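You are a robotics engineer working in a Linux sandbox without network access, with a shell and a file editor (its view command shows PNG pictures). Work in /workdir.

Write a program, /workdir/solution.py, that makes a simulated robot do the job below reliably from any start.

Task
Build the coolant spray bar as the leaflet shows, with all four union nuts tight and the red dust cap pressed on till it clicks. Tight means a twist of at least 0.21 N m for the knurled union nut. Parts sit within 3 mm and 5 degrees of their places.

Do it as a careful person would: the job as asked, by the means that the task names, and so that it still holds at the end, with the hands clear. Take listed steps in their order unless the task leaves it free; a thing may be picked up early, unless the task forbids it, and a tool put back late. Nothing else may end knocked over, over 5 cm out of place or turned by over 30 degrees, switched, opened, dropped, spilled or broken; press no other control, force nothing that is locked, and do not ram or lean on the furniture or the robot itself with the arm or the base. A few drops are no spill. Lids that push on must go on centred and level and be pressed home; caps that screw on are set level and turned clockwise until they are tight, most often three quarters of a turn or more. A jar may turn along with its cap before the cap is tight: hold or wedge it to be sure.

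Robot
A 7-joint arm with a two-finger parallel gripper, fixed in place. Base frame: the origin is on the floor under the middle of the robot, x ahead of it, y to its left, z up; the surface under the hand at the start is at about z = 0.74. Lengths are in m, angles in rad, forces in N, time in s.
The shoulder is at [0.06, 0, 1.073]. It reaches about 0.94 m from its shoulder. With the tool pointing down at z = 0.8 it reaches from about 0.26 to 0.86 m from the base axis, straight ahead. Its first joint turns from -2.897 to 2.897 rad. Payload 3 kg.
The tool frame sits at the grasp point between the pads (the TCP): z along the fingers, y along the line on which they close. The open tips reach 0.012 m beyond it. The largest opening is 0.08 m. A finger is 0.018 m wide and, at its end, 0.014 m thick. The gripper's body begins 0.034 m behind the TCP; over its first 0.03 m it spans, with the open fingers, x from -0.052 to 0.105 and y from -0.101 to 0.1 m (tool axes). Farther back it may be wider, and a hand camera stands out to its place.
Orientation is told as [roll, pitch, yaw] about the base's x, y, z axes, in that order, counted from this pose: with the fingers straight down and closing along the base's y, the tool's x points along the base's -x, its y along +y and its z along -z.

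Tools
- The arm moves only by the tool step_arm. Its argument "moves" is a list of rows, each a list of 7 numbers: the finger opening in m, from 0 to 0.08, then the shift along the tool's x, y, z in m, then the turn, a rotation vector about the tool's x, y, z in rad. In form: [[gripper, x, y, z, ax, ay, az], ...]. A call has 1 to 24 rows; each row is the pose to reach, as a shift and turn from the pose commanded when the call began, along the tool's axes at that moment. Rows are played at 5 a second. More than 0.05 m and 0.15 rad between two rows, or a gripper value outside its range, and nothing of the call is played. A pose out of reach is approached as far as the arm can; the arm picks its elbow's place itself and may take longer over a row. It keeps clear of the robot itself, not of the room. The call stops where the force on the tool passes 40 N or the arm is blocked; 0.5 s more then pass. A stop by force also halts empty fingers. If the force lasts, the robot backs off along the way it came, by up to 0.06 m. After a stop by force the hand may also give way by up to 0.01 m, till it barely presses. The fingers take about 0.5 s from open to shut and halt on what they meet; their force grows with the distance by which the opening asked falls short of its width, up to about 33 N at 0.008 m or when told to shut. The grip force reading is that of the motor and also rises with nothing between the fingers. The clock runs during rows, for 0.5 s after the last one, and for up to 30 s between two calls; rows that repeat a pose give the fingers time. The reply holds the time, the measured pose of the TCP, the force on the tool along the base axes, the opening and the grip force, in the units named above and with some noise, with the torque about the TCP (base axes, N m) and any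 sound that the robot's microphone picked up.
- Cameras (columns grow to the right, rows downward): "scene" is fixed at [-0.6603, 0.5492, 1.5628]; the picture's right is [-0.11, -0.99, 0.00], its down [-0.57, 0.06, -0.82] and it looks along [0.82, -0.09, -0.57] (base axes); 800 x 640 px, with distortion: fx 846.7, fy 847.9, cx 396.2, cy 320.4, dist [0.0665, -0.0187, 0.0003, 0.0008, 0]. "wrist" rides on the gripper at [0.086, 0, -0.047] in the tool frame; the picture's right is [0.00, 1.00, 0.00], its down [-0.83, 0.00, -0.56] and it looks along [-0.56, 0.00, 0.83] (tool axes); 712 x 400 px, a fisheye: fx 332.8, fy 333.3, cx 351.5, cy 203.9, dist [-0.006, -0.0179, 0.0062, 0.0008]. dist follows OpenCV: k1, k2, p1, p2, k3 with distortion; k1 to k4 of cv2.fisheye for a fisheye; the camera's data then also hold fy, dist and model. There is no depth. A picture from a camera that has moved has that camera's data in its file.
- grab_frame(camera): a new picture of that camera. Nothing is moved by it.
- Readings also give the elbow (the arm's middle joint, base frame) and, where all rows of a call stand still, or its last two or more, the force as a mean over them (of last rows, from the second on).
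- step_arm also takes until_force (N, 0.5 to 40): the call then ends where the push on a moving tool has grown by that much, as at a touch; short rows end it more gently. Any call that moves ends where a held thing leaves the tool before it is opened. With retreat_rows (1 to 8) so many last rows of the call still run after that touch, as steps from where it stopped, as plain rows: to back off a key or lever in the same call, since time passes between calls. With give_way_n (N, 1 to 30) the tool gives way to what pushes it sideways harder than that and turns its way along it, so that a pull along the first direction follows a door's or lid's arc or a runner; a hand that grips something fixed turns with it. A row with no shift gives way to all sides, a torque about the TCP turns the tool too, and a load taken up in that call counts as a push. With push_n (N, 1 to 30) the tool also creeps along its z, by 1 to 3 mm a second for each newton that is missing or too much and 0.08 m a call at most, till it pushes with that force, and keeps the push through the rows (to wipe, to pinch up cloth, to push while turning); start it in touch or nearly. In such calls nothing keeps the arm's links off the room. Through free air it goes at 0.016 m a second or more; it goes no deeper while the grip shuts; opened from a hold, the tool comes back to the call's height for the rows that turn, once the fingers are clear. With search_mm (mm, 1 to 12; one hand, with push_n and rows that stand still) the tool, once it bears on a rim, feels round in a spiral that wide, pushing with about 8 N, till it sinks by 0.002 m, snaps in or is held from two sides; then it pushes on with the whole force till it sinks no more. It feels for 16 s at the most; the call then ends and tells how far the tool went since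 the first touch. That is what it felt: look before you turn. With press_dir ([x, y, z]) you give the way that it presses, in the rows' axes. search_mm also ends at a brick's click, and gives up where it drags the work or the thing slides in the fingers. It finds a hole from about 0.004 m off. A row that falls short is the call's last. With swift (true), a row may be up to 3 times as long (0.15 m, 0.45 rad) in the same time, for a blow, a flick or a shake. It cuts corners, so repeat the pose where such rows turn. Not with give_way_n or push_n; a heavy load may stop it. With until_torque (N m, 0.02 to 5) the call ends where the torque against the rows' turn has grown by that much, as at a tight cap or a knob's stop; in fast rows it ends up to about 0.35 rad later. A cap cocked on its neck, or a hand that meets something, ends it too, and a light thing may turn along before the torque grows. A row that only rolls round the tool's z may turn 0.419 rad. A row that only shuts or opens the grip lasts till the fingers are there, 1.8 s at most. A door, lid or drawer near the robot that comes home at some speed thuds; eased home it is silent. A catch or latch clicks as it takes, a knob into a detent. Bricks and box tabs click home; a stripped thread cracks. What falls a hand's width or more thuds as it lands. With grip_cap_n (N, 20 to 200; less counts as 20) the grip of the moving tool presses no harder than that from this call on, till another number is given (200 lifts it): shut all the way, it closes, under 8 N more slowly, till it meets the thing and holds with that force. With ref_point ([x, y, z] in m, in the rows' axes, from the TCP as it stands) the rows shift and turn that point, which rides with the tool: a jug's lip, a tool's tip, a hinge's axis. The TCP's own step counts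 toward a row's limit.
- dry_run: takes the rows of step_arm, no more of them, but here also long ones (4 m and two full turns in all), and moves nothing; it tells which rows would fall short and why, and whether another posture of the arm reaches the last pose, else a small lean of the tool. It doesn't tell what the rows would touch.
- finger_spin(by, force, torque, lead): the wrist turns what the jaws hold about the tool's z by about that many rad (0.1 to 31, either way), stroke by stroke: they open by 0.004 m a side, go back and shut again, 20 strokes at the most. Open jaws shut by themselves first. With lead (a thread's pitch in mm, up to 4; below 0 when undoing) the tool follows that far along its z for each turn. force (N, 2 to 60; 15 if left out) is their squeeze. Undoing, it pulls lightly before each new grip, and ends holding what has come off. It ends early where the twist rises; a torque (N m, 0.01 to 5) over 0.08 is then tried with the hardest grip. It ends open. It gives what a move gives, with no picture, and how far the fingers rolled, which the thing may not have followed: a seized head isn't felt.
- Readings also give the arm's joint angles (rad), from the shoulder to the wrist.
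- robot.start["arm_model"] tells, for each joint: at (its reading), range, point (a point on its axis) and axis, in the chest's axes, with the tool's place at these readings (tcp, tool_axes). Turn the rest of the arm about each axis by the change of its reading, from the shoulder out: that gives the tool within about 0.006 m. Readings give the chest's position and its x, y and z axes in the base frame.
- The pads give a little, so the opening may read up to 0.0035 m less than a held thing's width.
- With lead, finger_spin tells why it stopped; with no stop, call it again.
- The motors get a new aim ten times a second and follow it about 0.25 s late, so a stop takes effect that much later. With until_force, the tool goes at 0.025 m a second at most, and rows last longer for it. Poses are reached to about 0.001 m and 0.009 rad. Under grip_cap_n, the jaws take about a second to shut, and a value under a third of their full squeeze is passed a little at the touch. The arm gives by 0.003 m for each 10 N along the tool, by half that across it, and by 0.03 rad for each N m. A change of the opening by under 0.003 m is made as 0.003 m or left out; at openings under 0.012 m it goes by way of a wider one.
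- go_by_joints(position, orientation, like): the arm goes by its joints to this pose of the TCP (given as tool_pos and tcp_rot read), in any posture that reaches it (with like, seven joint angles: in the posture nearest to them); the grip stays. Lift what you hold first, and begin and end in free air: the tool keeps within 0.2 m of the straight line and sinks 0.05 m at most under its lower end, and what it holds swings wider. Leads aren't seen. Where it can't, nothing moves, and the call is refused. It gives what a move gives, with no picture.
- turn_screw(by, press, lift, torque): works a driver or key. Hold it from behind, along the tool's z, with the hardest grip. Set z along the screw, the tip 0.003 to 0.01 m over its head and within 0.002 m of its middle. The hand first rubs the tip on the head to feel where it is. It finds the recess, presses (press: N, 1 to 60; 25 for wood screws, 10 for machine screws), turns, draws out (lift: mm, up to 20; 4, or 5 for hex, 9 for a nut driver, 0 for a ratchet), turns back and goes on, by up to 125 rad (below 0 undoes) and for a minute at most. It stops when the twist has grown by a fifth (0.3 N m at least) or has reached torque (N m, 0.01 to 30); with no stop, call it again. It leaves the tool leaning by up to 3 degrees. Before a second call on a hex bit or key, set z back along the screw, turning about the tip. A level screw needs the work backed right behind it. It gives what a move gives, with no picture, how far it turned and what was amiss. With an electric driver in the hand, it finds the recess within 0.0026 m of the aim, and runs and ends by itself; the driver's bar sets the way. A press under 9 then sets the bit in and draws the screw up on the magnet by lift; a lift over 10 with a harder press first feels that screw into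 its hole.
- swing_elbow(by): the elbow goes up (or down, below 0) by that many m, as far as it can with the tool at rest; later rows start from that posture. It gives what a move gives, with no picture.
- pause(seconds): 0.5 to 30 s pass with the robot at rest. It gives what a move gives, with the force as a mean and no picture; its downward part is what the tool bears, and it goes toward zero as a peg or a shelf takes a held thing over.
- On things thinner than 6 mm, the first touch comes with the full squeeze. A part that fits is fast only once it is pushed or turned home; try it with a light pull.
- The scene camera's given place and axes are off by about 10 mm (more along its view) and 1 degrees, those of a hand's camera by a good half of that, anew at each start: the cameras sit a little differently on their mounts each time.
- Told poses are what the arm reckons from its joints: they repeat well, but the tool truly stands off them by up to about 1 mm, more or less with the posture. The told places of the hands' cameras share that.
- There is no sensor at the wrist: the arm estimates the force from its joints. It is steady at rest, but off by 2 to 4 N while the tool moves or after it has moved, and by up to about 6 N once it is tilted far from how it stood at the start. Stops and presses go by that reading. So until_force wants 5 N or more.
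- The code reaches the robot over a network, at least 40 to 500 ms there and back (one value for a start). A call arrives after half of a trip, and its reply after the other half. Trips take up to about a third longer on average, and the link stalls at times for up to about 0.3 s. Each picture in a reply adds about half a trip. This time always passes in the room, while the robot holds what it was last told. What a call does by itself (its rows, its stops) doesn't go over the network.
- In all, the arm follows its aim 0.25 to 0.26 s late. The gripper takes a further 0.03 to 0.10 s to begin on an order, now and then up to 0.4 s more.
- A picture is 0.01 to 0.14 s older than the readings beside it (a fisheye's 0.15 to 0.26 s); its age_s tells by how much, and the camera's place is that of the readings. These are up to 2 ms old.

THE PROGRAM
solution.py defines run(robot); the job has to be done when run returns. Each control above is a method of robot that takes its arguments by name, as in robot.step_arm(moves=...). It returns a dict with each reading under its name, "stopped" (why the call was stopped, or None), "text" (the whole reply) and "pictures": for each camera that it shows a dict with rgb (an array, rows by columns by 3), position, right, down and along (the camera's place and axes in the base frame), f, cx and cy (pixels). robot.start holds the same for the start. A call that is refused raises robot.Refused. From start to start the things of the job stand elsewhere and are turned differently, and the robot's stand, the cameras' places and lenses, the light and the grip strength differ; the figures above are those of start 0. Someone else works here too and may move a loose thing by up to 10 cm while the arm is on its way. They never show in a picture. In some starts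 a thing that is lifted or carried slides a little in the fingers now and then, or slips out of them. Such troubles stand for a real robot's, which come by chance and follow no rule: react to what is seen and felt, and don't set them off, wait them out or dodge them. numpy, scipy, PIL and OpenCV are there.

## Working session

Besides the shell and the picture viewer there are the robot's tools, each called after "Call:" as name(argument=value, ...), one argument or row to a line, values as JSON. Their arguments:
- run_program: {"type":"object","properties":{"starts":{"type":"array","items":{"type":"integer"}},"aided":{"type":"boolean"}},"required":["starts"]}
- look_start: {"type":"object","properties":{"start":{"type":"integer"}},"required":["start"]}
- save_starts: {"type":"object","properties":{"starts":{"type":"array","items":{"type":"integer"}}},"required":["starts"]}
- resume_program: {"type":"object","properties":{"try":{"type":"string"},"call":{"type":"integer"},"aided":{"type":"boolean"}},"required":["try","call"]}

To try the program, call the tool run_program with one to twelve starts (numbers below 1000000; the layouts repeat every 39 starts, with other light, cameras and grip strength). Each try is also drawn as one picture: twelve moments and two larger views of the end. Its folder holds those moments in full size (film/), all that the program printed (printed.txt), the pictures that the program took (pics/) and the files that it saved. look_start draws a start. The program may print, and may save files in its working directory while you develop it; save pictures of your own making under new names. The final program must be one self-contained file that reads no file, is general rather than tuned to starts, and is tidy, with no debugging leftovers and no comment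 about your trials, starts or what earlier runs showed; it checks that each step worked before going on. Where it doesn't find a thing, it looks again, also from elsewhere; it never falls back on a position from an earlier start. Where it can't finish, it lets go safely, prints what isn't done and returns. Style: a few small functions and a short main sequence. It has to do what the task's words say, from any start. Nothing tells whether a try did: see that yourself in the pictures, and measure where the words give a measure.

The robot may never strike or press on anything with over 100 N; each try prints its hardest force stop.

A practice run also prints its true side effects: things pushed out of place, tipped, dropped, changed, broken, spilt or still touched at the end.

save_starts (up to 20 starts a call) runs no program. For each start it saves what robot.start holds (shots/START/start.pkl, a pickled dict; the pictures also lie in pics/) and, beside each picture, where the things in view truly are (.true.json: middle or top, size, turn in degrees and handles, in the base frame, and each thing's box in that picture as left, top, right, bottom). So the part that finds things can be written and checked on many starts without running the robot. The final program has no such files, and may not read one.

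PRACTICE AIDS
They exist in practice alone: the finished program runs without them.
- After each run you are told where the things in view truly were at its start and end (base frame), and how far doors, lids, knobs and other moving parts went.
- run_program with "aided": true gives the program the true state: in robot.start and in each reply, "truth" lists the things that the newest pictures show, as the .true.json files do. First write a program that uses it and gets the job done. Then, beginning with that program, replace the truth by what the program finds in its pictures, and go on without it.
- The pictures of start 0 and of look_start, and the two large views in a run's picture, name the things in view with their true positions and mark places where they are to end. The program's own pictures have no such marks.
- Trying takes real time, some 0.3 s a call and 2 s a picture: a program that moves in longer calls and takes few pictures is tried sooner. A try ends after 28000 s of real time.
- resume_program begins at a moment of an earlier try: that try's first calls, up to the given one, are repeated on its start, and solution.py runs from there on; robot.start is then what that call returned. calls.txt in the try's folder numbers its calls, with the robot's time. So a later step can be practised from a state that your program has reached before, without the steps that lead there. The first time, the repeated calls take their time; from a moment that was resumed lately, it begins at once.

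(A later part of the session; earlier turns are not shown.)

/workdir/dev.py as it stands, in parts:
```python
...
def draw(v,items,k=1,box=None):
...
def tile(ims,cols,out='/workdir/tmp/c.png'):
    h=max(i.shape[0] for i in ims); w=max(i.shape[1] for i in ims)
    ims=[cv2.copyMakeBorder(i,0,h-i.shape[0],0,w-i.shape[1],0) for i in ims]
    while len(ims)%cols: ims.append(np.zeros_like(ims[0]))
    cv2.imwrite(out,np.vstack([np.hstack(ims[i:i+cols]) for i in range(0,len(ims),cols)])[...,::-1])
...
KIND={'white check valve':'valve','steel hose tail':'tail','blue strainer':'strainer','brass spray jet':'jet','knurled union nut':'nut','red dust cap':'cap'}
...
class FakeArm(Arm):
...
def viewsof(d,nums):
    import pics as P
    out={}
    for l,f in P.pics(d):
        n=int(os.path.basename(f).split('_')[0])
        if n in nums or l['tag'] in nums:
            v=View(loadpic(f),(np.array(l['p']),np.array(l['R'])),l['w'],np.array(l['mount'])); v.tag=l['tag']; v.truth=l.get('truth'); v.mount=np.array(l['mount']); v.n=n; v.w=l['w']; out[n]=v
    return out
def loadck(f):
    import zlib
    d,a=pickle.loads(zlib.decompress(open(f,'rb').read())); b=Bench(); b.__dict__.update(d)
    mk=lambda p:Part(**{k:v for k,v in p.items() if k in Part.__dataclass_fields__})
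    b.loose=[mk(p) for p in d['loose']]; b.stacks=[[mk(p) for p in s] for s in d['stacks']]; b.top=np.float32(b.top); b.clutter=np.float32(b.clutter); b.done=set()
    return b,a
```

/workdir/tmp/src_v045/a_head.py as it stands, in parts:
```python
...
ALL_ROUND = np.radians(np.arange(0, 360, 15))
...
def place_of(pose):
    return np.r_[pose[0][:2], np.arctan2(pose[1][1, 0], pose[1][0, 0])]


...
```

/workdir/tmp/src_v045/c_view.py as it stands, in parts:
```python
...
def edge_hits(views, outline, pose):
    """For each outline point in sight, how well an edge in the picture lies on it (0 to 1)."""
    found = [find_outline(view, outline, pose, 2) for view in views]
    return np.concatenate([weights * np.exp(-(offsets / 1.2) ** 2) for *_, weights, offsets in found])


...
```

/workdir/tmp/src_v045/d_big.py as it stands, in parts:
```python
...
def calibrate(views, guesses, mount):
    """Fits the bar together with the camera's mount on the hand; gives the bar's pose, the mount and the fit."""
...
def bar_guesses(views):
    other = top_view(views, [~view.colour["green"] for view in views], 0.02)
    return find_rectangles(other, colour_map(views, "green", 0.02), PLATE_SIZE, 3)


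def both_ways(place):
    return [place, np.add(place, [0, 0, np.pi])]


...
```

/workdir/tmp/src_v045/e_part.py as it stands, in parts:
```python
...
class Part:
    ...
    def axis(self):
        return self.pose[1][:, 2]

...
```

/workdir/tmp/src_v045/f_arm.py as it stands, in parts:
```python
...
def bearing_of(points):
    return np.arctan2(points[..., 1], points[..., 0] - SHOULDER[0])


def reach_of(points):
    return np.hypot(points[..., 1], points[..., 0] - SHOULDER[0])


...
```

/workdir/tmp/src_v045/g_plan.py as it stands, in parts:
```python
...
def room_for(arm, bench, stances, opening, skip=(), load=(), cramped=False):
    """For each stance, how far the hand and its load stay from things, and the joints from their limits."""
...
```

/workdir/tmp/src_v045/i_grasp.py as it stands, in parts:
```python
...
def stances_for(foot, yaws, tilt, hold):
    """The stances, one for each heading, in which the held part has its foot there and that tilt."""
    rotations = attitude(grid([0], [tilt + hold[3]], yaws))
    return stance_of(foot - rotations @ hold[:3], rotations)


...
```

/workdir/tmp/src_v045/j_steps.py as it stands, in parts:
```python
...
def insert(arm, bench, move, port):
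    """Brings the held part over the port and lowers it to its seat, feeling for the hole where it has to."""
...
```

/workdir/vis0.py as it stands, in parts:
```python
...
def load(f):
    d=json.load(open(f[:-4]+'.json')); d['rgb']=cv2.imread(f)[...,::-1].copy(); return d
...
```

```bash
cd /workdir; cat devhook3.py dev.py mk.sh ck.sh lg.sh build.sh pics.py; cat tmp/t13.py
```

```text
def _tr(arm,kind,near):
    T=[t for t in (getattr(arm,'truth',None) or []) if KIND.get(t['name'])==kind]
    if not T: return ''
    t=min(T,key=lambda t:np.linalg.norm(np.subtract(t['centre'],near))); return ' TRUE %s t%s'%((np.array(t['centre'])*1e3).round(1).tolist(),t['tilt'])
_ARM=[None]
def mm(x): return (np.array(x)*1e3).round(1).tolist()
wrap('pick',tag='pick',before=lambda arm,b,m:log('PICK',show(m.part),'->',m.floor or 'port','w%.1f'%(m.width*1e3),'pitch',np.degrees([m.pick[4],m.place[4]]).round(),'t',arm.reply['time_s']),after=lambda r,arm,*a:log('  picked',mm(arm.held.pose[0]),round(np.degrees(hold_of(arm.held.pose)[3])),brief(arm)))
wrap('refit',after=lambda r,v,p:log('  refit',show(r),_tr(_ARM[0],r.kind,r.middle)))
wrap('find_in_hand',after=lambda r,v,h:log('  inhand',mm(r.pose[0]),np.degrees(hold_of(r.pose)[3]).round(1),'f%.2f'%r.fit,mm(to_world(v.tool,r.middle)),_tr(_ARM[0],r.kind,to_world(v.tool,r.middle))))
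wrap('locate_port',after=lambda r,v,b,p:log('  port',mm(r)))
_LW=[None]; wrap('weigh',after=lambda r,*a:_LW.__setitem__(0,r))
wrap('locate_seated',after=lambda r,v,p,sh,*a:log('  seated',p.kind,'NO' if r[1]<.33 else '',mm(_LW[0].pose[0]-p.pose[0]-sh),'f%.2f'%_LW[0].fit,_tr(_ARM[0],p.kind,p.middle)))
_TW=[]; wrap('stroke',after=lambda r,*a:_TW.append(int(r)))
wrap('spin_range',after=lambda r,*a:log('  spin',r[0].round(3),round(r[1],2)))
wrap('let_go',before=lambda *a:(_TW and log('  twists',_TW),_TW.clear()))
wrap('berth_for',after=lambda r,b,h:log('berth',place_of(h),place_of(r),reach_of(to_world(r,PORTS))))
wrap('take_aim',tag='aim',after=lambda r,arm,*a:log('  aim',mm(r[:3]),np.degrees(r[3:]).round(1)))
wrap('find_perched',tag='perch',after=lambda r,arm,b,k,p:log('PERCH',k,[show(x) for x in b.perched(p)],'last f%.2f'%_LW[0].fit,_tr(arm,k,seated(b,k,p).middle)))
for _n in ('insert','is_seated','tighten','press','put_down','back_off','review','drag_bar'): wrap(_n,tag=_n,before=lambda arm,*a,n=_n:log(n.upper(),arm.reply['time_s']),after=lambda r,arm,*a,n=_n:log('  done',n,r))
_lower=Arm.lower
def _lower2(self,h,f,*a):
    r=_lower(self,h,f,*a); log('  lower %.4f left %.1f'%(h,r*1e3),brief(self)); return r
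Arm.lower=_lower2
_read=Arm.read
def _read2(self,reply):
    r=_read(self,reply); _ARM[0]=self; t=reply.get('text','')
    if any(k in t for k in ('rolled','felt','sank','slid','left the')) or (r and 'touch' not in r and 'grown' not in r and 'torque grew' not in r and 'changed by as much' not in r): log('  >',brief(self))
    return r
Arm.read=_read2

import zlib as _zlib, base64 as _b64
CK=None; MAXT=3800; MAXTROUBLE=7; _NT=[0]
class Abort(BaseException): pass
class Proxy:
    def __init__(s,r,n=0): s._r=r; s.n=n
    def __getattr__(s,k):
        v=getattr(s._r,k)
        if k in('start','Refused') or not callable(v): return v
        def f(*a,**kw):
            s.n+=1; r=v(*a,**kw)
            if 'heard' in r.get('text',''): log('  HEARD',s.n,k,[l for l in r['text'].split('\n') if 'heard' in l],[x for x in r if 'hear' in x or 'sound' in x])
            if r.get('time_s',0)>MAXT: raise Abort('time')
            return r
        return f
def _pd(p): return None if p is None else dict(p.__dict__)
def checkpoint(arm,bench,what=''):
    d=dict(bench.__dict__); d['loose']=[_pd(p) for p in bench.loose]; d['stacks']=[[_pd(p) for p in s] for s in bench.stacks]
    d['done']=[STEPS.index(x) for x in bench.done]
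    for k in('top','clutter'): d[k]=np.float16(d[k])
    a=dict(kin=arm.kinematics.__dict__,opening=arm.opening,mount=arm.mount,held=_pd(arm.held),n=arm.robot.n)
    open('ck_%d.bin'%arm.robot.n,'wb').write(_zlib.compress(pickle.dumps((d,a)))); log('CK',arm.robot.n,what)
def restore(robot):
    d,a=pickle.loads(_zlib.decompress(_b64.b64decode(CK))); b=Bench(); b.__dict__.update(d)
    b.loose=[Part(**p) for p in d['loose']]; b.stacks=[[Part(**p) for p in s] for s in d['stacks']]; b.done={STEPS[i] for i in d['done']}; b.top=np.float32(b.top); b.clutter=np.float32(b.clutter)
    arm=Arm.__new__(Arm); arm.robot=Proxy(robot,a['n']); arm.kinematics=Kinematics.__new__(Kinematics); arm.kinematics.__dict__.update(a['kin'])
    arm.opening,arm.mount,arm.held=a['opening'],a['mount'],a['held'] and Part(**a['held']); arm.clicked=False; arm.snags=[]; arm.read(dict(dict(stopped=None),**robot.start)); return arm,b
for _n in('place','tighten','press'): wrap(_n,before=lambda arm,b,k,p,n=_n:checkpoint(arm,b,(n,k,p)))
wrap('drag_bar',before=lambda arm,b,*a:checkpoint(arm,b,'drag'))
_names=[a.__name__ for a,_,_ in STEPS]
for _n in set(_names): globals()[_n].__name__=_n
STEPS=[(globals()[n],k,p) for n,(_,k,p) in zip(_names,STEPS)]
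def _cnt(*a):
    _NT[0]+=1
    if _NT[0]>MAXTROUBLE: raise Abort('troubles')
wrap('review',before=_cnt)
_run=run
def main(robot):
    if CK: work(*restore(robot))
    else: _run(Proxy(robot))
def run(robot):
    try: main(robot)
    except Abort as e: print('ABORT',e)
    except Exception as e: log(traceback.format_exc()); print('CRASH',repr(e))
    log('end',_ARM[0].reply['time_s'])
import json,pickle,glob,os,sys,time
import numpy as np, cv2
np.set_printoptions(precision=4,suppress=True,linewidth=200)
for _f in sorted(glob.glob('/workdir/src/[a-y]_*.py')): exec(compile(open(_f).read(),_f,'exec'))
def loadpic(f):
    d=json.load(open(f[:-4]+'.json')); d['rgb']=cv2.imread(f)[...,::-1].copy(); return d
def toolof(p):
    R=Rotation.from_matrix(np.array([p['right'],p['down'],p['along']]).T@CAMERA[1].T).as_matrix(); return np.array(p['position'])-R@CAMERA[0],R
def loadview(f,mount=np.zeros(6),opening=.08):
    p=loadpic(f); return View(p,toolof(p),opening,mount)
def loadrun(d,mount=None,tags=None):
    """views logged by devhook"""
    L=[json.loads(l) for l in open(d+'/views.jsonl')]; F=sorted(glob.glob(d+'/pics/*_wrist.png'),key=lambda f:int(os.path.basename(f).split('_')[0]))[1:]
    if mount is None: mount=np.array(L[-1]['mount'])
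    out=[]
    for l,f in zip(L,F):
        if tags and l['tag'] not in tags: continue
        v=View(loadpic(f),(np.array(l['p']),np.array(l['R'])),l['w'],mount); v.tag=l['tag']; v.file=f; v.truth=l.get('truth'); out.append(v)
    return out
def draw(v,items,k=1,box=None):
    im=np.clip(v.image,0,255).astype(np.uint8); o=np.zeros(2)
    if box is not None:
        x,y,h=map(int,box); im=cv2.getRectSubPix(im,(2*h+1,2*h+1),(x,y)); o=np.array([x-h,y-h])
    im=cv2.resize(im,None,fx=k,fy=k,interpolation=cv2.INTER_CUBIC)
    for outline,pose,*col in items:
        P=outline(to_local(pose,v.pose[0]))[0]
        for q in v.project(to_world(pose,P)):
            if abs(q).max()<2000: cv2.circle(im,tuple(np.int32(((q-o+.5)*k-.5)*16)),12,col[0] if col else (255,0,255),-1,16,4)
    return im
def tile(ims,cols,out='/workdir/tmp/c.png'):
    h=max(i.shape[0] for i in ims); w=max(i.shape[1] for i in ims)
    ims=[cv2.copyMakeBorder(i,0,h-i.shape[0],0,w-i.shape[1],0) for i in ims]
    while len(ims)%cols: ims.append(np.zeros_like(ims[0]))
    cv2.imwrite(out,np.vstack([np.hstack(ims[i:i+cols]) for i in range(0,len(ims),cols)])[...,::-1])
def label(im,t): cv2.putText(im,t,(3,14),0,.45,(255,255,0),1); return im
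KIND={'white check valve':'valve','steel hose tail':'tail','blue strainer':'strainer','brass spray jet':'jet','knurled union nut':'nut','red dust cap':'cap'}
def truepart(t):
    k=KIND[t['name']]; tilt=np.radians(t['tilt']); az=np.radians(t['yaw']+90); c=t['centre']
    if t['tilt']==0: floor=t['foot_top_z'][0]
    else: floor=BENCH if c[2]<.76 else BENCH+.018
    sunk=STEM[k] if t['tilt']==0 and .742<floor<.757 else 0
    if sunk: floor=BENCH+.018-sunk
    return Part(k,rest_pose(k,floor,c[0],c[1],az,tilt),sunk),(floor,c[0],c[1],az,tilt)
def instances(runs):
    out=[]
    for d in runs:
        V=loadrun(d); s=int(d.split('start')[1])%39
        P=[t for t in json.load(open(f'/workdir/shots/{s}/pics/000_scene.true.json'))['things'] if t['size'][0]<.05]; P.sort(key=lambda t:-bearing_of(np.array(t['centre'])))
        for i,t in enumerate(P):
            W=[v for v in V if v.tag=='p%d'%i]
            if len(W)==2 and any(u['name']==t['name'] and np.linalg.norm(np.subtract(u['centre'],t['centre']))<.003 for u in W[1].truth): out.append((t,W,d))
    return out
def loadbench(d):
    V=loadrun(d); b=Bench(); P=[v for v in V if v.tag=='pan']; C=[v for v in V if v.tag=='cal']
    s=int(d.split('start')[1])%39; B=json.load(open(f'/workdir/shots/{s}/pics/000_scene.true.json'))['things'][0]
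    b.bar,m,q=calibrate(C,[[*B['centre'][:2],np.radians(B['yaw'])]],np.zeros(6))
    for v in V: v.set_mount(m)
    b.boards=[flat_pose(*f[0]) for f in find_boards(P)]; b.leaflet=flat_pose(*find_leaflet(P)[0]); b.top=find_bench_top(P)
    return b,V
def unpickle(d):
    D=pickle.load(open(d+'/bench.pkl','rb')); b=Bench(); b.__dict__.update(D); b.clutter=b.clutter if isinstance(b.clutter,np.ndarray) else Bench().clutter; b.loose=[Part(**p) for p in D['loose']]; b.stacks=[[Part(**p) for p in s] for s in D['stacks']]; return b
class FakeArm(Arm):
    def __init__(self,s=0):
        self.snags=[]; self.held=None; self.width=.08
        st=pickle.load(open(f'/workdir/shots/{s}/start.pkl','rb')); self.kinematics=Kinematics(st); self.opening=.08; self.stance=np.array([.45,.3,1,0,0,.6])
def spotof(v): return np.array([float(x) for x in v.tag.split()[1:]])
def viewsof(d,nums):
    import pics as P
    out={}
    for l,f in P.pics(d):
        n=int(os.path.basename(f).split('_')[0])
        if n in nums or l['tag'] in nums:
            v=View(loadpic(f),(np.array(l['p']),np.array(l['R'])),l['w'],np.array(l['mount'])); v.tag=l['tag']; v.truth=l.get('truth'); v.mount=np.array(l['mount']); v.n=n; v.w=l['w']; out[n]=v
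    return out
def loadck(f):
    import zlib
    d,a=pickle.loads(zlib.decompress(open(f,'rb').read())); b=Bench(); b.__dict__.update(d)
    mk=lambda p:Part(**{k:v for k,v in p.items() if k in Part.__dataclass_fields__})
    b.loose=[mk(p) for p in d['loose']]; b.stacks=[[mk(p) for p in s] for s in d['stacks']]; b.top=np.float32(b.top); b.clutter=np.float32(b.clutter); b.done=set()
    return b,a
#!/bin/bash
cd /workdir; ./build.sh devhook.py devhook2.py devhook3.py "$@"
#!/bin/bash
# ck.sh runs/X/ck_N.bin [more dev files]: dev build that resumes from a checkpoint
cd /workdir; echo "CK='$(base64 -w0 $1)'" > tmp/ckdata.py; shift; ./mk.sh tmp/ckdata.py "$@"
#!/bin/bash
# lg.sh dir [from-pattern] : compact log
grep -v "^ *[0-9]* inspect\|posture\|elbow" $1/log.txt | sed -e 's/stopped in row [0-9]*: the force on the tool changed by as much as was asked[^"]*/TOUCH/' -e 's/; the commanded pose[^]]*//' -e 's/^ *[0-9]* //' -e 's/, /,/g' | sed -e "s/stopped in row [0-9]*: //" | grep -v "^ *done \(insert\|tighten\|is_seated True\|recover\)" | awk -v p="${2:-.}" '$0~p{f=1} f' | cut -c1-${W:-230}
#!/bin/bash
# build.sh [dev files...] : solution.py = src + given dev files
cd /workdir; cat src/*.py "$@" > solution.py; python3 -c "import ast;ast.parse(open('solution.py').read())" && wc -l solution.py
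import json,glob,os,sys
def pics(d):
    L=[json.loads(l) for l in open(d+'/views.jsonl')]; F=sorted(glob.glob(d+'/pics/*_wrist.png'),key=lambda f:int(os.path.basename(f).split('_')[0]))[-len(L):]
    return list(zip(L,F))
if __name__=='__main__':
    print(' '.join('%s:%s'%(os.path.basename(f).split('_')[0],l['tag'][:5]) for l,f in pics(sys.argv[1]) if l['tag'] in sys.argv[2:]))
import sys; sys.path.insert(0,'/workdir')
from dev import *
D=[f'runs/014_start{s}' for s in (1,2,3,4,7,10,12)]+sorted(glob.glob('runs/015_*'))
if len(sys.argv)>1: D=sys.argv[1:]
arm=FakeArm()
def simulate(b,steps):
    out=[]
    for _,kind,port in steps:
        for _ in range(5):
            m=next_move(arm,b,kind,port)
            if not m: out.append('%s%d FAIL'%(kind,port)); break
            p=m.part; tilt=np.degrees(np.arccos(np.clip(p.axis[2],-1,1))); b.loose.remove(p)
            rel=relative((m.pick[:3],attitude(m.pick[3:])),p.pose); g=Part(p.kind,compose((m.place[:3],attitude(m.place[3:])),rel))
            if abs(m.pick[4])+abs(m.place[4])>.3 or m.floor: out.append('%s t%.0f %s%.0f/%.0f'%(p.kind,tilt,'' if not m.floor else ('D' if m.width==WIDTH[p.kind] else 'S(y%.2f)'%abs(rel[1][1,2]))+'%.2f '%np.linalg.norm(p.middle-g.middle),np.degrees(m.pick[4]),np.degrees(m.place[4])))
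            if not m.floor: b.stacks[port].append(seated(b,kind,port)); break
            b.loose.append(Part(g.kind,rest_pose(g.kind,m.floor,*g.middle[:2],np.arctan2(g.axis[1],g.axis[0]),0 if g.axis[2]>.9 else np.pi if g.axis[2]<-.9 else np.radians(LYING[g.kind])),fit=.5))
    return out
if __name__=='__main__':
  for d in D:
    b=unpickle(d); t0=time.time(); out=simulate(b,[s for s in STEPS if s[0] is place])
    print(d[-2:],'%.0fs'%(time.time()-t0),'; '.join(out),flush=True)
```

```bash
cd /workdir; cat devhook.py devhook2.py; W=200 ./lg.sh runs/045_start26 | grep -v "lower\|port \[\|inhand\|aim\|seated\|refit" | tail -50; ls runs/045_start26 | head -40; python3 -c "
import json
for t in json.load(open('shots/26/pics/000_scene.true.json'))['things']: print(t['name'],t['centre'],t['yaw'],t.get('tilt'))"
```

```text
# ===== dev hook =====
import json as _json, time as _time
np.set_printoptions(precision=4,suppress=True,linewidth=200)
_LOG=open('log.txt','w'); _VJ=open('views.jsonl','w'); TAG=['']; _T0=_time.time()
def log(*x): print('%5.0f'%(_time.time()-_T0),*x,file=_LOG,flush=True)
_look=Arm.look
def _look2(self):
    self.read(self.robot.pause(seconds=0.5))
    r=self.robot.grab_frame(camera="wrist"); self.truth=r.get('truth')
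    _VJ.write(_json.dumps(dict(tag=TAG[0],p=self.pose[0].tolist(),R=self.pose[1].tolist(),w=self.width,mount=list(self.mount),truth=r.get('truth')))+'\n'); _VJ.flush()
    return View(r["pictures"]["wrist"], self.pose, self.width, self.mount)
Arm.look=_look2
_follow=Arm.follow
def _follow2(self,corners,*a):
    s0=self.stance; ok=_follow(self,corners,*a); stances=np.array(corners)
    q,room=self.kinematics.solve(stances[-1:]); e=(self.pose[0]-stances[-1,:3])*1e3
    if not ok: log('  SHORT from',s0.round(3),'to',stances[-1].round(3),'at',self.stance.round(3),'q',self.joints.round(2),[l[:200] for l in self.reply['text'].split('\n') if 'short' in l or 'reach' in l])
    elif abs(q[0]-self.joints).max()>.9 or abs(e).max()>3: log('  posture',len(stances),stances[-1].round(2),'err',e.round(1),'q',self.joints.round(2),'plan',q[0].round(2))
    return ok
_unflip=Arm.unflip
def _unflip2(self):
    log('  UNFLIP',self.stance.round(3),self.joints.round(2)); _unflip(self); log('  unflipped',self.stance.round(3),self.joints.round(2))
Arm.unflip=_unflip2
Arm.follow=_follow2
_le=Arm.lift_elbow
def _le2(self):
    q=self.joints.copy(); p=self.pose[0].copy(); t=self.reply['time_s']; _le(self)
    if (q!=self.joints).any(): log('  elbow',q.round(2),self.joints.round(2),((self.pose[0]-p)*1e3).round(1),round(self.reply['time_s']-t,1))
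Arm.lift_elbow=_le2
import pickle, traceback
KIND={'white check valve':'valve','steel hose tail':'tail','blue strainer':'strainer','brass spray jet':'jet','knurled union nut':'nut','red dust cap':'cap'}
def tiltof(p): return round(float(np.degrees(np.arccos(np.clip(p.axis[2],-1,1)))))
def show(p): return '%s %s t%d f%.2f'%(p.kind,(p.middle*1e3).round(1).tolist(),tiltof(p),p.fit)
def brief(arm):
    r=arm.reply; extra=[l[:150] for l in r['text'].split('\n') if l and not l.startswith(('time_s','tool_pos','tcp_rot','contact_f','wrist_t','grip_','joint','elbow','chest','truth','stops so','mean force'))]
    return f"t{r['time_s']} {r['tool_pos']} F{r['contact_force']} w{r['grip_width']} {extra}"
def dump(bench,name='bench.pkl'):
    d=dict(bench.__dict__); d['loose']=[p.__dict__ for p in bench.loose]; d['stacks']=[[p.__dict__ for p in s] for s in bench.stacks]
    d['done']=[]
    pickle.dump(d,open(name,'wb'))
def wrap(name,before=None,after=None,tag=None):
    f=globals()[name]
    def g(*a,**k):
        old=TAG[0]
        if tag: TAG[0]=tag(*a) if callable(tag) else tag
        if before: before(*a)
        try: r=f(*a,**k)
        except Exception as e:
            if not getattr(e,'_l',0): e._l=1; log('  !',name,repr(e)[:200])
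            raise
        finally: TAG[0]=old
        if after: after(r,*a)
        return r
    globals()[name]=g
wrap('find_bar',tag='first'); wrap('survey',tag='pan'); wrap('search_bench',tag='mid',before=lambda *a:log('search'),after=lambda r,arm,b,*a:dump(b))
wrap('study_bar',tag='cal',after=lambda r,arm,b,v:log('bar',place_of(b.bar),(arm.mount*1e3).round(1)))
wrap('inspect',tag=lambda arm,b,c:'i %.4f %.4f'%tuple(c),after=lambda r,arm,b,c:log('inspect',c,[show(p) for p in b.loose if np.linalg.norm(p.middle[:2]-c)<.055]))
_travel=travel
def travel(arm,bench,goal):
    try: _travel(arm,bench,goal)
    except Trouble: log('  ! travel',arm.stance.round(4).tolist(),goal.round(4).tolist(),arm.opening); dump(bench,'fail.pkl'); raise
CK 326 ('place','jet',3)
  ! place Trouble('there is no jet that can be taken')
BACK_OFF 584.5
  done back_off None
REVIEW 590.7
PERCH jet [] last f0.00  TRUE [520.0,542.0,810.0] t0
IS_SEATED 602.8
  done review None
CK 337 ('place','jet',3)
search
  ! place Trouble('there is no jet that can be taken')
BACK_OFF 694.1
  done back_off None
REVIEW 702.1
PERCH jet [] last f0.00  TRUE [520.0,542.0,810.0] t0
IS_SEATED 713.7
  done review None
CK 403 ('place','jet',3)
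search
  ! place Trouble('there is no jet that can be taken')
BACK_OFF 799.7
  done back_off None
REVIEW 807.2
PERCH jet [] last f0.00  TRUE [520.0,542.0,810.0] t0
IS_SEATED 818.8
  done review None
CK 464 ('place','jet',3)
search
  ! place Trouble('there is no jet that can be taken')
BACK_OFF 910.3
  done back_off None
REVIEW 917.6
PERCH jet [] last f0.00  TRUE [520.0,542.0,810.0] t0
IS_SEATED 930.0
  done review None
CK 530 ('place','jet',3)
search
  ! place Trouble('there is no jet that can be taken')
BACK_OFF 1016.5
  done back_off None
REVIEW 1023.8
PERCH jet [] last f0.00  TRUE [520.0,542.0,810.0] t0
IS_SEATED 1036.0
  done review None
CK 593 ('place','jet',3)
search
  ! place Trouble('there is no jet that can be taken')
BACK_OFF 1126.5
  done back_off None
end 1136.1
bench.pkl
calls.txt
ck_152.bin
ck_172.bin
ck_192.bin
ck_217.bin
ck_240.bin
ck_261.bin
ck_281.bin
ck_326.bin
ck_337.bin
ck_403.bin
ck_464.bin
ck_530.bin
ck_593.bin
film
film.png
log.txt
pics
printed.txt
solution.py
views.jsonl
spray bar body [0.5, 0.517, 0.766] 50.0 0
white check valve [0.319, 0.58, 0.751] -13.0 0
steel hose tail [0.279, 0.627, 0.761] -43.0 0
blue strainer [0.363, 0.527, 0.748] -54.0 76
brass spray jet [0.407, 0.718, 0.767] 59.0 0
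blue strainer [0.207, 0.708, 0.751] -6.0 0
brass spray jet [0.424, 0.552, 0.747] -132.0 102
blue strainer [0.251, 0.648, 0.748] 135.0 76
brass spray jet [0.258, 0.828, 0.747] -1.0 102
knurled union nut [0.649, 0.323, 0.769] -151.0 0
knurled union nut [0.686, 0.183, 0.769] 178.0 0
knurled union nut [0.722, 0.407, 0.769] -133.0 0
knurled union nut [0.82, 0.209, 0.769] -115.0 0
red dust cap [0.682, 0.292, 0.767] 177.0 0
```

```bash
cd /workdir; cat > tmp/t26.py <<'E'
import sys; sys.path.insert(0,'/workdir')
from dev import *
b,a=loadck('runs/045_start26/ck_326.bin'); arm=FakeArm(26)
p=[p for p in b.loose if p.kind=='jet'][0]
print(p.middle,p.axis,np.degrees(np.arctan2(p.axis[1],p.axis[0])),'bearing',np.degrees(bearing_of(p.middle)),reach_of(p.middle))
print([place_of(x) for x in b.boards],place_of(b.leaflet))
for yaw in ALL_ROUND+np.arctan2(p.axis[1],p.axis[0]):
    out=[]
    for pitch in np.radians([-27,-9,0,9,18,27,36,45,54]):
        st=stances_for(p.middle,[yaw],0,np.array([0,0,.006,pitch]))
        g,j=room_for(arm,b,st,.03,[p],cramped=True)
        out.append('%5.1f/%5.2f'%(g[0]*1e3,j[0]))
    print('%4.0f'%((np.degrees(yaw-bearing_of(p.middle))+180)%360-180),' '.join(out))
E
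python3 tmp/t26.py; python3 pics.py runs/045_start26 mid | cut -c1-200
```

```text
[0.2574 0.8282 0.7476] [-0.6871  0.6962 -0.2079] 134.62194071042805 bearing 76.59157111432832 0.8514346694246123
[array([0.36  , 0.7132, 2.3572]), array([0.7114, 0.2782, 2.0719])] [ 0.6942  0.6594 -1.0813]
  58  -8.5/-1.00   0.2/-1.00   1.6/-1.00   0.2/-1.00  -0.9/-1.00  -1.9/-1.00  -2.6/-1.00  -3.0/-1.00  -3.2/-1.00
  73  -8.5/-1.00   0.2/-1.00   1.6/-1.00   0.2/-1.00  -0.9/-1.00  -1.9/-1.00  -2.6/-1.00  -3.0/-1.00  -3.2/-1.00
  88  -8.5/-1.00   0.2/-1.00   1.6/-1.00   0.2/-1.00  -0.9/-1.00  -1.9/-1.00  -2.6/-1.00  -3.0/-1.00  -3.2/-1.00
 103  -8.5/-1.00  -3.7/-1.00  -2.9/-1.00  -3.1/-1.00  -3.9/-1.00  -4.2/-1.00  -4.2/-1.00  -4.1/-1.00  -7.8/-1.00
 118  -8.5/-1.00  -5.9/-1.00  -5.7/-1.00  -5.8/-1.00  -5.7/-1.00  -6.3/-1.00  -6.6/-1.00  -7.5/-1.00 -10.1/-1.00
 133  -7.1/-1.00  -6.6/-1.00  -6.5/-1.00  -6.5/-1.00  -6.5/-1.00  -6.4/-1.00  -7.0/ 0.32  -8.8/ 0.35 -10.5/ 0.35
 148  -5.2/-1.00  -5.2/-1.00  -5.2/-1.00  -5.2/-1.00  -5.2/-1.00  -5.2/ 0.36  -5.2/ 0.41  -8.9/ 0.42 -10.9/ 0.40
 163  -6.4/-1.00  -6.5/-1.00  -6.5/-1.00  -6.6/-1.00  -6.6/ 0.21  -7.1/ 0.41  -7.2/ 0.44  -8.9/ 0.40 -10.9/ 0.26
 178  -6.3/-1.00  -5.9/-1.00  -5.8/-1.00  -6.0/-1.00  -6.1/ 0.28  -7.0/ 0.42  -7.1/ 0.44  -8.9/ 0.42 -23.4/ 0.30
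-167  -4.3/-1.00  -3.2/-1.00  -3.1/-1.00  -3.9/-1.00  -4.4/ 0.21  -4.8/ 0.11  -6.0/ 0.00  -8.9/ 0.00 -19.5/ 0.17
-152  -1.9/-1.00   0.2/-1.00   1.4/-1.00   0.0/-1.00  -1.4/-1.00  -2.5/-1.00  -5.0/-1.00  -8.9/-1.00 -17.5/-1.00
-137  -1.9/-1.00   0.2/-1.00   1.6/-1.00   0.2/-1.00  -0.9/-1.00  -2.3/-1.00  -3.3/-1.00  -8.9/-1.00 -10.9/-1.00
-122  -1.9/-1.00   0.2/-1.00   1.6/-1.00   0.2/-1.00  -0.9/-1.00  -1.9/-1.00  -2.6/-1.00  -8.9/-1.00 -10.9/-1.00
-107  -1.9/-1.00   0.2/-1.00   1.6/-1.00   0.2/-1.00  -0.9/-1.00  -1.9/-1.00  -2.8/-1.00  -8.9/-1.00 -10.9/-1.00
 -92  -1.9/-1.00   0.2/-1.00   1.6/-1.00   0.2/-1.00  -1.1/-1.00  -2.5/-1.00  -5.0/-1.00  -8.9/-1.00 -10.9/-1.00
 -77  -4.2/-1.00  -3.1/-1.00  -2.9/-1.00  -3.7/-1.00  -4.2/-1.00  -4.6/-1.00  -6.0/-1.00  -8.9/-1.00 -10.9/-1.00
 -62  -6.3/-1.00  -5.8/-1.00  -5.7/-1.00  -5.9/-1.00  -6.1/-1.00  -6.9/-1.00  -7.1/-1.00  -8.9/-1.00 -10.9/-1.00
 -47  -6.4/-1.00  -6.5/-1.00  -6.5/-1.00  -6.6/-1.00  -6.6/-1.00  -7.1/-1.00  -7.2/-1.00  -8.9/-1.00 -10.9/-1.00
 -32  -6.0/ 0.36  -5.2/-1.00  -5.2/-1.00  -5.2/-1.00  -5.2/-1.00  -5.2/-1.00  -5.3/-1.00  -8.9/-1.00 -10.9/-1.00
 -17  -8.5/ 0.41  -6.6/-1.00  -6.5/-1.00  -6.5/-1.00  -6.5/-1.00  -6.4/-1.00  -6.9/-1.00  -8.9/-1.00 -10.9/-1.00
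  -2  -8.5/ 0.42  -6.0/-1.00  -5.8/-1.00  -5.9/-1.00  -5.8/-1.00  -6.3/-1.00  -6.7/-1.00  -7.5/-1.00  -8.0/-1.00
  13  -8.5/ 0.41  -3.9/-1.00  -3.1/-1.00  -3.2/-1.00  -4.1/-1.00  -4.3/-1.00  -4.4/-1.00  -4.3/-1.00  -3.9/-1.00
  28  -8.5/ 0.38   0.0/-1.00   1.4/-1.00   0.2/-1.00  -0.9/-1.00  -1.9/-1.00  -2.6/-1.00  -3.0/-1.00  -3.2/-1.00
  43  -8.5/ 0.26   0.2/-1.00   1.6/-1.00   0.2/-1.00  -0.9/-1.00  -1.9/-1.00  -2.6/-1.00  -3.0/-1.00  -3.2/-1.00
069:mid 072:mid 076:mid 079:mid 083:mid 086:mid 090:mid 093:mid 097:mid 100:mid 385:mid 388:mid 391:mid 396:mid 399:mid 403:mid 406:mid 409:mid 412:mid 415:mid 418:mid 423:mid 428:mid 432:mid 454:mid 
```

View /workdir/shots/26/pics/000_scene.png

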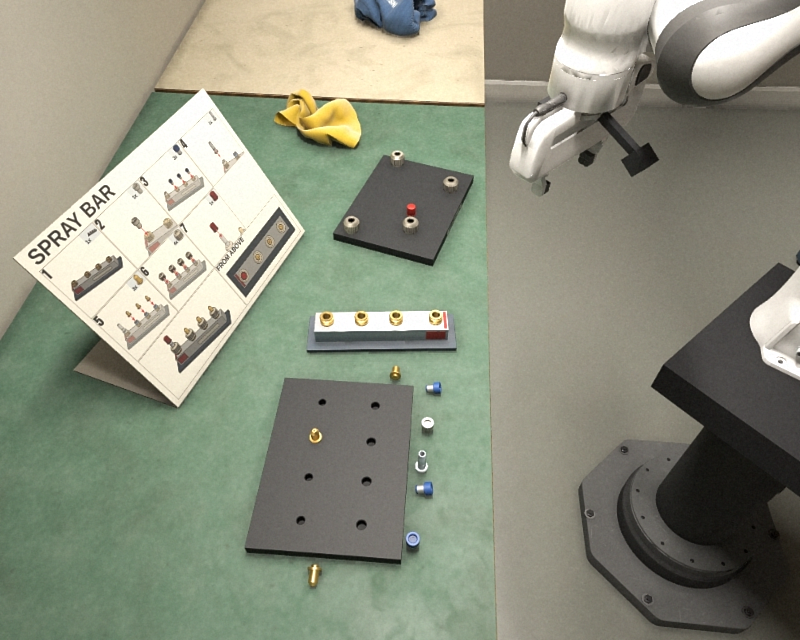

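```bash
cd /workdir; cat > tmp/t26.py <<'E'
import sys; sys.path.insert(0,'/workdir')
from dev import *
for s in range(39):
    for t in json.load(open(f'shots/{s}/pics/000_scene.true.json'))['things'][1:]:
        c=np.array(t['centre'])
        if t['name'] in KIND and reach_of(c)>.80: print(s,KIND[t['name']],'r%.3f z%.3f'%(reach_of(c),c[2]),'t',t['tilt'],end=' | ')
print()
b,a=loadck('runs/045_start26/ck_326.bin'); arm=FakeArm(26)
p=[p for p in b.loose if p.kind=='jet'][0]
P=np.arange(-26,-7,2)
print('    ',P)
for yaw in np.radians(np.arange(10,60,5))+bearing_of(p.middle):
    out=[]
    for pitch in np.radians(P):
        st=stances_for(p.middle,[yaw],0,np.array([0,0,.008,pitch]))
        g,j=room_for(arm,b,st,.025,[p],cramped=True)
        out.append('%5.1f/%5.2f'%(g[0]*1e3,j[0]))
    print('%4.0f'%((np.degrees(yaw-bearing_of(p.middle))+180)%360-180),' '.join(out))
print(arm.kinematics.limits)
E
python3 tmp/t26.py
```

```text
3 tail r0.819 z0.776 t 0 | 3 jet r0.845 z0.767 t 0 | 3 nut r0.866 z0.751 t 0 | 5 nut r0.813 z0.769 t 0 | 5 cap r0.857 z0.748 t 90 | 8 nut r0.824 z0.755 t 90 | 8 nut r0.858 z0.751 t 0 | 8 nut r0.804 z0.769 t 0 | 8 cap r0.877 z0.767 t 0 | 9 jet r0.822 z0.767 t 0 | 10 nut r0.828 z0.755 t 90 | 11 tail r0.801 z0.776 t 0 | 11 jet r0.824 z0.747 t 102 | 11 nut r0.876 z0.769 t 0 | 11 cap r0.823 z0.767 t 0 | 12 tail r0.801 z0.776 t 0 | 12 nut r0.844 z0.755 t 90 | 12 nut r0.862 z0.751 t 0 | 13 nut r0.883 z0.769 t 0 | 13 cap r0.842 z0.767 t 0 | 14 cap r0.820 z0.748 t 90 | 16 tail r0.801 z0.776 t 0 | 16 jet r0.822 z0.767 t 0 | 16 nut r0.823 z0.751 t 0 | 19 jet r0.834 z0.767 t 0 | 20 nut r0.821 z0.751 t 0 | 20 nut r0.821 z0.769 t 0 | 21 nut r0.850 z0.751 t 0 | 23 tail r0.801 z0.776 t 0 | 23 jet r0.822 z0.767 t 0 | 23 nut r0.823 z0.751 t 0 | 24 nut r0.820 z0.751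 t 0 | 24 nut r0.805 z0.769 t 0 | 25 jet r0.809 z0.767 t 0 | 25 nut r0.877 z0.751 t 0 | 25 nut r0.809 z0.769 t 0 | 26 jet r0.851 z0.747 t 102 | 28 jet r0.803 z0.767 t 0 | 29 nut r0.821 z0.769 t 0 | 29 cap r0.831 z0.749 t 0 | 31 nut r0.804 z0.769 t 0 | 31 nut r0.807 z0.751 t 0 | 34 cap r0.806 z0.749 t 0 | 35 nut r0.811 z0.769 t 0 | 35 nut r0.803 z0.755 t 90 | 37 cap r0.835 z0.767 t 0 | 
     [-26 -24 -22 -20 -18 -16 -14 -12 -10  -8]
  10  -9.9/ 0.42  -5.9/ 0.40  -3.9/ 0.38  -3.7/ 0.35  -3.6/ 0.28  -3.5/-1.00  -3.3/-1.00  -3.0/-1.00  -2.6/-1.00  -2.4/-1.00
  15  -9.9/ 0.42  -5.9/ 0.40  -3.0/ 0.37  -2.9/ 0.33  -2.7/ 0.26  -2.6/-1.00  -2.4/-1.00  -2.2/-1.00  -2.0/-1.00  -1.8/-1.00
  20  -9.9/ 0.41  -5.9/ 0.39  -2.0/ 0.36  -1.8/ 0.32  -1.6/ 0.21  -1.5/-1.00  -1.3/-1.00  -1.1/-1.00  -0.9/-1.00  -0.6/-1.00
  25  -9.9/ 0.39  -5.9/ 0.37  -1.9/ 0.34  -0.5/ 0.29  -0.4/-1.00  -0.2/-1.00   0.0/-1.00   0.2/-1.00   0.5/-1.00   0.7/-1.00
  30  -9.9/ 0.37  -5.9/ 0.35  -1.9/ 0.31  -0.3/ 0.22   0.1/-1.00   0.6/-1.00   1.1/-1.00   1.7/-1.00   2.0/-1.00   2.2/-1.00
  35  -9.9/ 0.35  -5.9/ 0.31  -1.9/ 0.25   0.7/-1.00   1.0/-1.00   1.3/-1.00   1.5/-1.00   1.8/-1.00   2.1/-1.00   2.4/-1.00
  40  -9.9/ 0.30  -5.9/ 0.24  -1.9/-1.00   0.7/-1.00   1.0/-1.00   1.3/-1.00   1.5/-1.00   1.8/-1.00   2.1/-1.00   2.4/-1.00
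  45  -9.9/ 0.20  -5.9/-1.00  -1.9/-1.00   0.7/-1.00   1.0/-1.00   1.3/-1.00   1.5/-1.00   1.8/-1.00   2.1/-1.00   2.4/-1.00
  50  -9.9/-1.00  -5.9/-1.00  -1.9/-1.00   0.7/-1.00   1.0/-1.00   1.3/-1.00   1.5/-1.00   1.8/-1.00   2.1/-1.00   2.4/-1.00
  55  -9.9/-1.00  -5.9/-1.00  -1.9/-1.00   0.7/-1.00   1.0/-1.00   1.3/-1.00   1.5/-1.00   1.8/-1.00   2.1/-1.00   2.4/-1.00
[[-2.8623 -1.7279 -2.8623  0.1047 -2.8623 -0.576  -3.6477]
 [ 2.8623  1.7279  2.8623  3.0369  2.8623  3.1241  2.0769]]
```

```bash
cd /workdir; W=220 ./lg.sh runs/045_start16 | head -40; python3 pics.py runs/045_start16 first pan cal | cut -c1-900; python3 -c "
import json
t=json.load(open('shots/16/pics/000_scene.true.json'))['things'][0]; print(t)"
```

```text
  ! study_bar Trouble('the bar is not where it seemed to be')
BACK_OFF 91.9
  done back_off None
  SHORT from [ 0.624  0.449  0.881 -0.002  0.45   0.002] to [0.507 0.107 1.1   0.    0.    0.235] at [ 0.612  0.438  1.039 -0.002  0.449  0.   ] q [0.57 1.04 0.04 0.5  0.23 1.97 0.65] ['out of reach,approached as far as 
  SHORT from [ 0.612  0.438  1.039 -0.002  0.45   0.   ] to [0.42  0.286 1.1   0.    0.    0.672] at [ 0.61   0.437  1.049 -0.002  0.45   0.   ] q [0.57 1.04 0.04 0.47 0.23 2.   0.66] ['out of reach,approached as far as 
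  SHORT from [0.61  0.437 1.049 0.    0.45  0.   ] to [0.265 0.412 1.1   0.    0.    1.108] at [ 0.609  0.435  1.056 -0.002  0.45   0.   ] q [0.57 1.05 0.05 0.44 0.23 2.02 0.67] ['out of reach,approached as far as the ar
  SHORT from [ 0.608  0.435  1.056 -0.002  0.45   0.   ] to [0.52  0.004 1.1   0.    0.    0.009] at [ 0.608  0.434  1.062  0.     0.447 -0.002] q [0.57 1.03 0.06 0.46 0.22 2.01 0.67] ['out of reach,approached as far as 
  SHORT from [0.608 0.435 1.063 0.002 0.447 0.   ] to [0.491 0.161 1.1   0.    0.    0.358] at [0.607 0.434 1.066 0.002 0.447 0.   ] q [0.57 1.04 0.06 0.43 0.22 2.03 0.67] ['out of reach,approached as far as the arm can:
  SHORT from [0.607 0.434 1.067 0.002 0.447 0.   ] to [0.41  0.299 1.1   0.    0.    0.708] at [0.607 0.433 1.07  0.002 0.447 0.   ] q [0.56 1.03 0.06 0.45 0.22 2.03 0.67] ['out of reach,approached as far as the arm can:
  SHORT from [0.607 0.433 1.069 0.002 0.447 0.   ] to [0.286 0.401 1.1   0.    0.    1.057] at [0.605 0.433 1.074 0.003 0.445 0.   ] q [0.55 1.   0.13 0.48 0.17 2.02 0.68] ['out of reach,approached as far as the arm can:
  SHORT from [0.605 0.433 1.074 0.003 0.445 0.   ] to [0.136 0.454 1.1   0.    0.    1.406] at [0.603 0.431 1.082 0.002 0.445 0.   ] q [0.55 1.   0.13 0.47 0.17 2.03 0.69] ['out of reach,approached as far as the arm can:
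  ! study_bar Trouble('the bar is not where it seemed to be')
BACK_OFF 175.0
  done back_off None
  SHORT from [ 0.564  0.484  0.881 -0.003  0.442  1.047] to [0.495 0.149 1.1   0.    0.    0.329] at [ 0.564  0.484  0.991 -0.002  0.447  1.049] q [ 0.85  1.1  -0.15  0.51  0.    1.97 -0.3 ] ['out of reach,approached as 
  SHORT from [ 0.564  0.484  0.991 -0.002  0.445  1.049] to [0.392 0.319 1.1   0.    0.    0.765] at [ 0.563  0.484  1.    -0.002  0.443  1.049] q [ 0.85  1.08 -0.15  0.52  0.    1.98 -0.3 ] ['out of reach,approached as 
  SHORT from [ 0.563  0.483  1.    -0.002  0.445  1.049] to [0.226 0.429 1.1   0.    0.    1.201] at [ 0.562  0.481  1.012 -0.002  0.443  1.049] q [ 0.84  1.11 -0.15  0.44  0.    2.02 -0.3 ] ['out of reach,approached as 
  SHORT from [ 0.562  0.481  1.011 -0.002  0.445  1.049] to [0.138 0.453 1.1   0.    0.    1.4  ] at [ 0.56   0.48   1.02  -0.002  0.443  1.049] q [ 0.85  1.06 -0.16  0.5   0.01  2.01 -0.3 ] ['out of reach,approached as 
  SHORT from [ 0.56   0.48   1.02  -0.002  0.445  1.049] to [0.288 0.399 1.1   0.    0.    1.051] at [ 0.559  0.478  1.028 -0.002  0.443  1.047] q [ 0.85  1.08 -0.16  0.45  0.01  2.05 -0.31] ['out of reach,approached as 
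  SHORT from [ 0.559  0.478  1.028 -0.001  0.443  1.049] to [0.411 0.297 1.1   0.    0.    0.702] at [ 0.557  0.478  1.04  -0.003  0.438  1.047] q [ 0.85  1.06 -0.16  0.45  0.01  2.05 -0.31] ['out of reach,approached as 
  SHORT from [ 0.558  0.477  1.04  -0.003  0.438  1.047] to [0.492 0.159 1.1   0.    0.    0.353] at [ 0.557  0.476  1.045 -0.003  0.436  1.047] q [ 0.84  1.07 -0.16  0.42  0.01  2.08 -0.31] ['out of reach,approached as 
  SHORT from [ 0.557  0.476  1.045 -0.003  0.436  1.047] to [0.52  0.002 1.1   0.    0.    0.004] at [ 0.555  0.475  1.053 -0.003  0.436  1.049] q [ 0.86  1.01 -0.17  0.51  0.01  2.05 -0.31] ['out of reach,approached as 
  ! study_bar Trouble('the bar is not where it seemed to be')
BACK_OFF 267.0
  done back_off None
bar [ 0.5846  0.4471 -2.1211] [-1.5  4.   3.7 -3.5 -4.1 -4.4]
search
CK 321 ('place','valve',0)
PICK valve [507.6,580.8,751.0] t0 f0.61 -> port w17.0 pitch [0. 0.] t 574.9
  refit valve [507.2,580.8,751.0] t0 f0.68  TRUE [507.0,582.0,751.0] t0
  lower 0.7740 left -0.1 t588.6 [0.5069,0.5811,0.7739] F[1.0,0.6,1.0] w0.0249 []
  lower 0.7660 left 0.7 t590.1 [0.5073,0.5812,0.7667] F[0.1,0.8,1.3] w0.0249 []
  picked [0.2,0.1,26.6] 0 t592.9 [0.5068,0.581,0.7865] F[0.3,0.6,-2.1] w0.0171 []
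INSERT 592.9
  inhand [-0.2,-0.1,26.0] 0.1 f0.65 [631.0,522.9,817.7]  TRUE [631.0,523.0,817.0] t0
  port [-0.5,0.3,-0.0]
  aim [630.0,522.3,805.6] [-0.   0.1 75.4]
  lower 0.8061 left -0.0 t608.3 [0.6298,0.5225,0.8061] F[1.6,0.7,1.7] w0.0171 []
IS_SEATED 611.3
  port [-0.6,-0.0,-0.2]
003:first 007:first 011:first 015:pan 018:pan 022:pan 026:pan 029:pan 033:cal 037:cal 042:cal 046:cal 052:cal 056:cal 061:cal 065:cal 070:first 074:first 077:first 081:pan 084:pan 088:pan 091:pan 094:pan 098:cal 102:cal 105:cal 109:cal 112:cal 118:cal 122:cal 125:cal 130:first 133:first 136:first 140:pan 143:pan 146:pan 149:pan 153:pan 156:cal 160:cal 166:cal 170:cal 174:cal 177:cal 183:cal 186:cal 192:first 195:first 199:first 202:pan 205:pan 209:pan 212:pan 215:pan 219:cal 222:cal 228:cal 233:cal 236:cal 240:cal 243:cal 246:cal
{'name': 'spray bar body', 'centre': [0.584, 0.448, 0.766], 'size': [0.244, 0.072, 0.052], 'yaw': -122.0, 'tilt': 0, 'foot_top_z': [0.74, 0.792], 'box': [292, 268, 471, 371]}
```

```bash
cd /workdir; cat > tmp/t27.py <<'E'
import sys; sys.path.insert(0,'/workdir')
from dev import *
V=viewsof('runs/045_start16',[3,7,11,15,18,22,26,29,33,37,42,46,52,56,61,65])
F=[V[n] for n in (3,7,11)]; P=[V[n] for n in (15,18,22,26,29)]; C=[V[n] for n in (33,37,42,46,52,56,61,65)]
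bar,m,fit=calibrate(F,sum(map(both_ways,bar_guesses(F)),[]),np.zeros(6)); print(place_of(bar),m*1e3,fit)
for i in range(8):
    bar,m,fit=calibrate(C[:i+1]+P[1:-1],[place_of(bar)],m); print(place_of(bar),bar[0][2],m*1e3,round(fit,3))
for g in both_ways(place_of(bar)):
    b2,m2,fit=calibrate(C+P,[g],m); print(place_of(b2),b2[0][2],m2*1e3,round(fit,3),[round(edge_hits([v],bar_outline,b2).mean(),2) for v in C+P])
b2,m2,fit=calibrate(C+P,both_ways(place_of(bar)),m)
tile([draw(v,[(bar_outline,b2)]) for v in (P[2],C[0],C[3],C[7])],2)
E
python3 tmp/t27.py
```

```text
[0.6059 0.4609 1.0114] [  1.9119  13.6727  -0.5794 -32.9212 -12.0972  -0.124 ] 0.47745076111760737
[0.6034 0.4511 0.9947] 0.7402186634800902 [  3.6287   5.6295  -0.3035 -38.3842 -25.3655   6.9638] 0.41
[0.5932 0.4478 1.0016] 0.7398644691652491 [ 10.7613  11.1134   0.8336  -8.2781 -31.2269   6.493 ] 0.379
[0.5921 0.4475 1.0004] 0.7392244749638295 [ 13.572   11.5151   0.2903  -5.0619 -36.6261   4.4668] 0.332
[0.5917 0.4466 0.9986] 0.7443541755902159 [ 15.6704  14.6312  -2.9785  -3.7482 -40.985    3.6596] 0.299
[0.5901 0.4484 1.0063] 0.7437300145152623 [  9.6308  15.0869  -1.6278   1.0927 -25.081    4.4662] 0.308
[0.5906 0.4485 1.0066] 0.7446848931556571 [  9.8621  15.4502  -2.8494  -0.0323 -26.1978   4.3785] 0.283
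[0.5907 0.4486 1.0082] 0.7450527073018317 [ 10.169   15.6599  -2.1314   1.1373 -27.0878   1.4784] 0.276
[0.5906 0.4486 1.0109] 0.7452155945446334 [  9.785   15.7647  -2.3606   1.0821 -26.3957   2.2542] 0.292
[0.5907 0.4486 1.0181] 0.7451232878513618 [  9.1218  15.3812  -3.0595  -0.4078 -23.5593  -3.2988] 0.284 [np.float64(0.31), np.float64(0.08), np.float64(0.16), np.float64(0.15), np.float64(0.43), np.float64(0.1), np.float64(0.25), np.float64(0.44), np.float64(0.28), np.float64(0.47), np.float64(0.34), np.float64(0.36), np.float64(0.38)]
[ 0.5912  0.4497 -2.1257] 0.743262180406155 [  3.6994  12.0732   1.0948  -0.5612 -15.2526  -2.7729] 0.386 [np.float64(0.4), np.float64(0.1), np.float64(0.18), np.float64(0.15), np.float64(0.56), np.float64(0.08), np.float64(0.25), np.float64(0.58), np.float64(0.56), np.float64(0.63), np.float64(0.49), np.float64(0.56), np.float64(0.54)]
```

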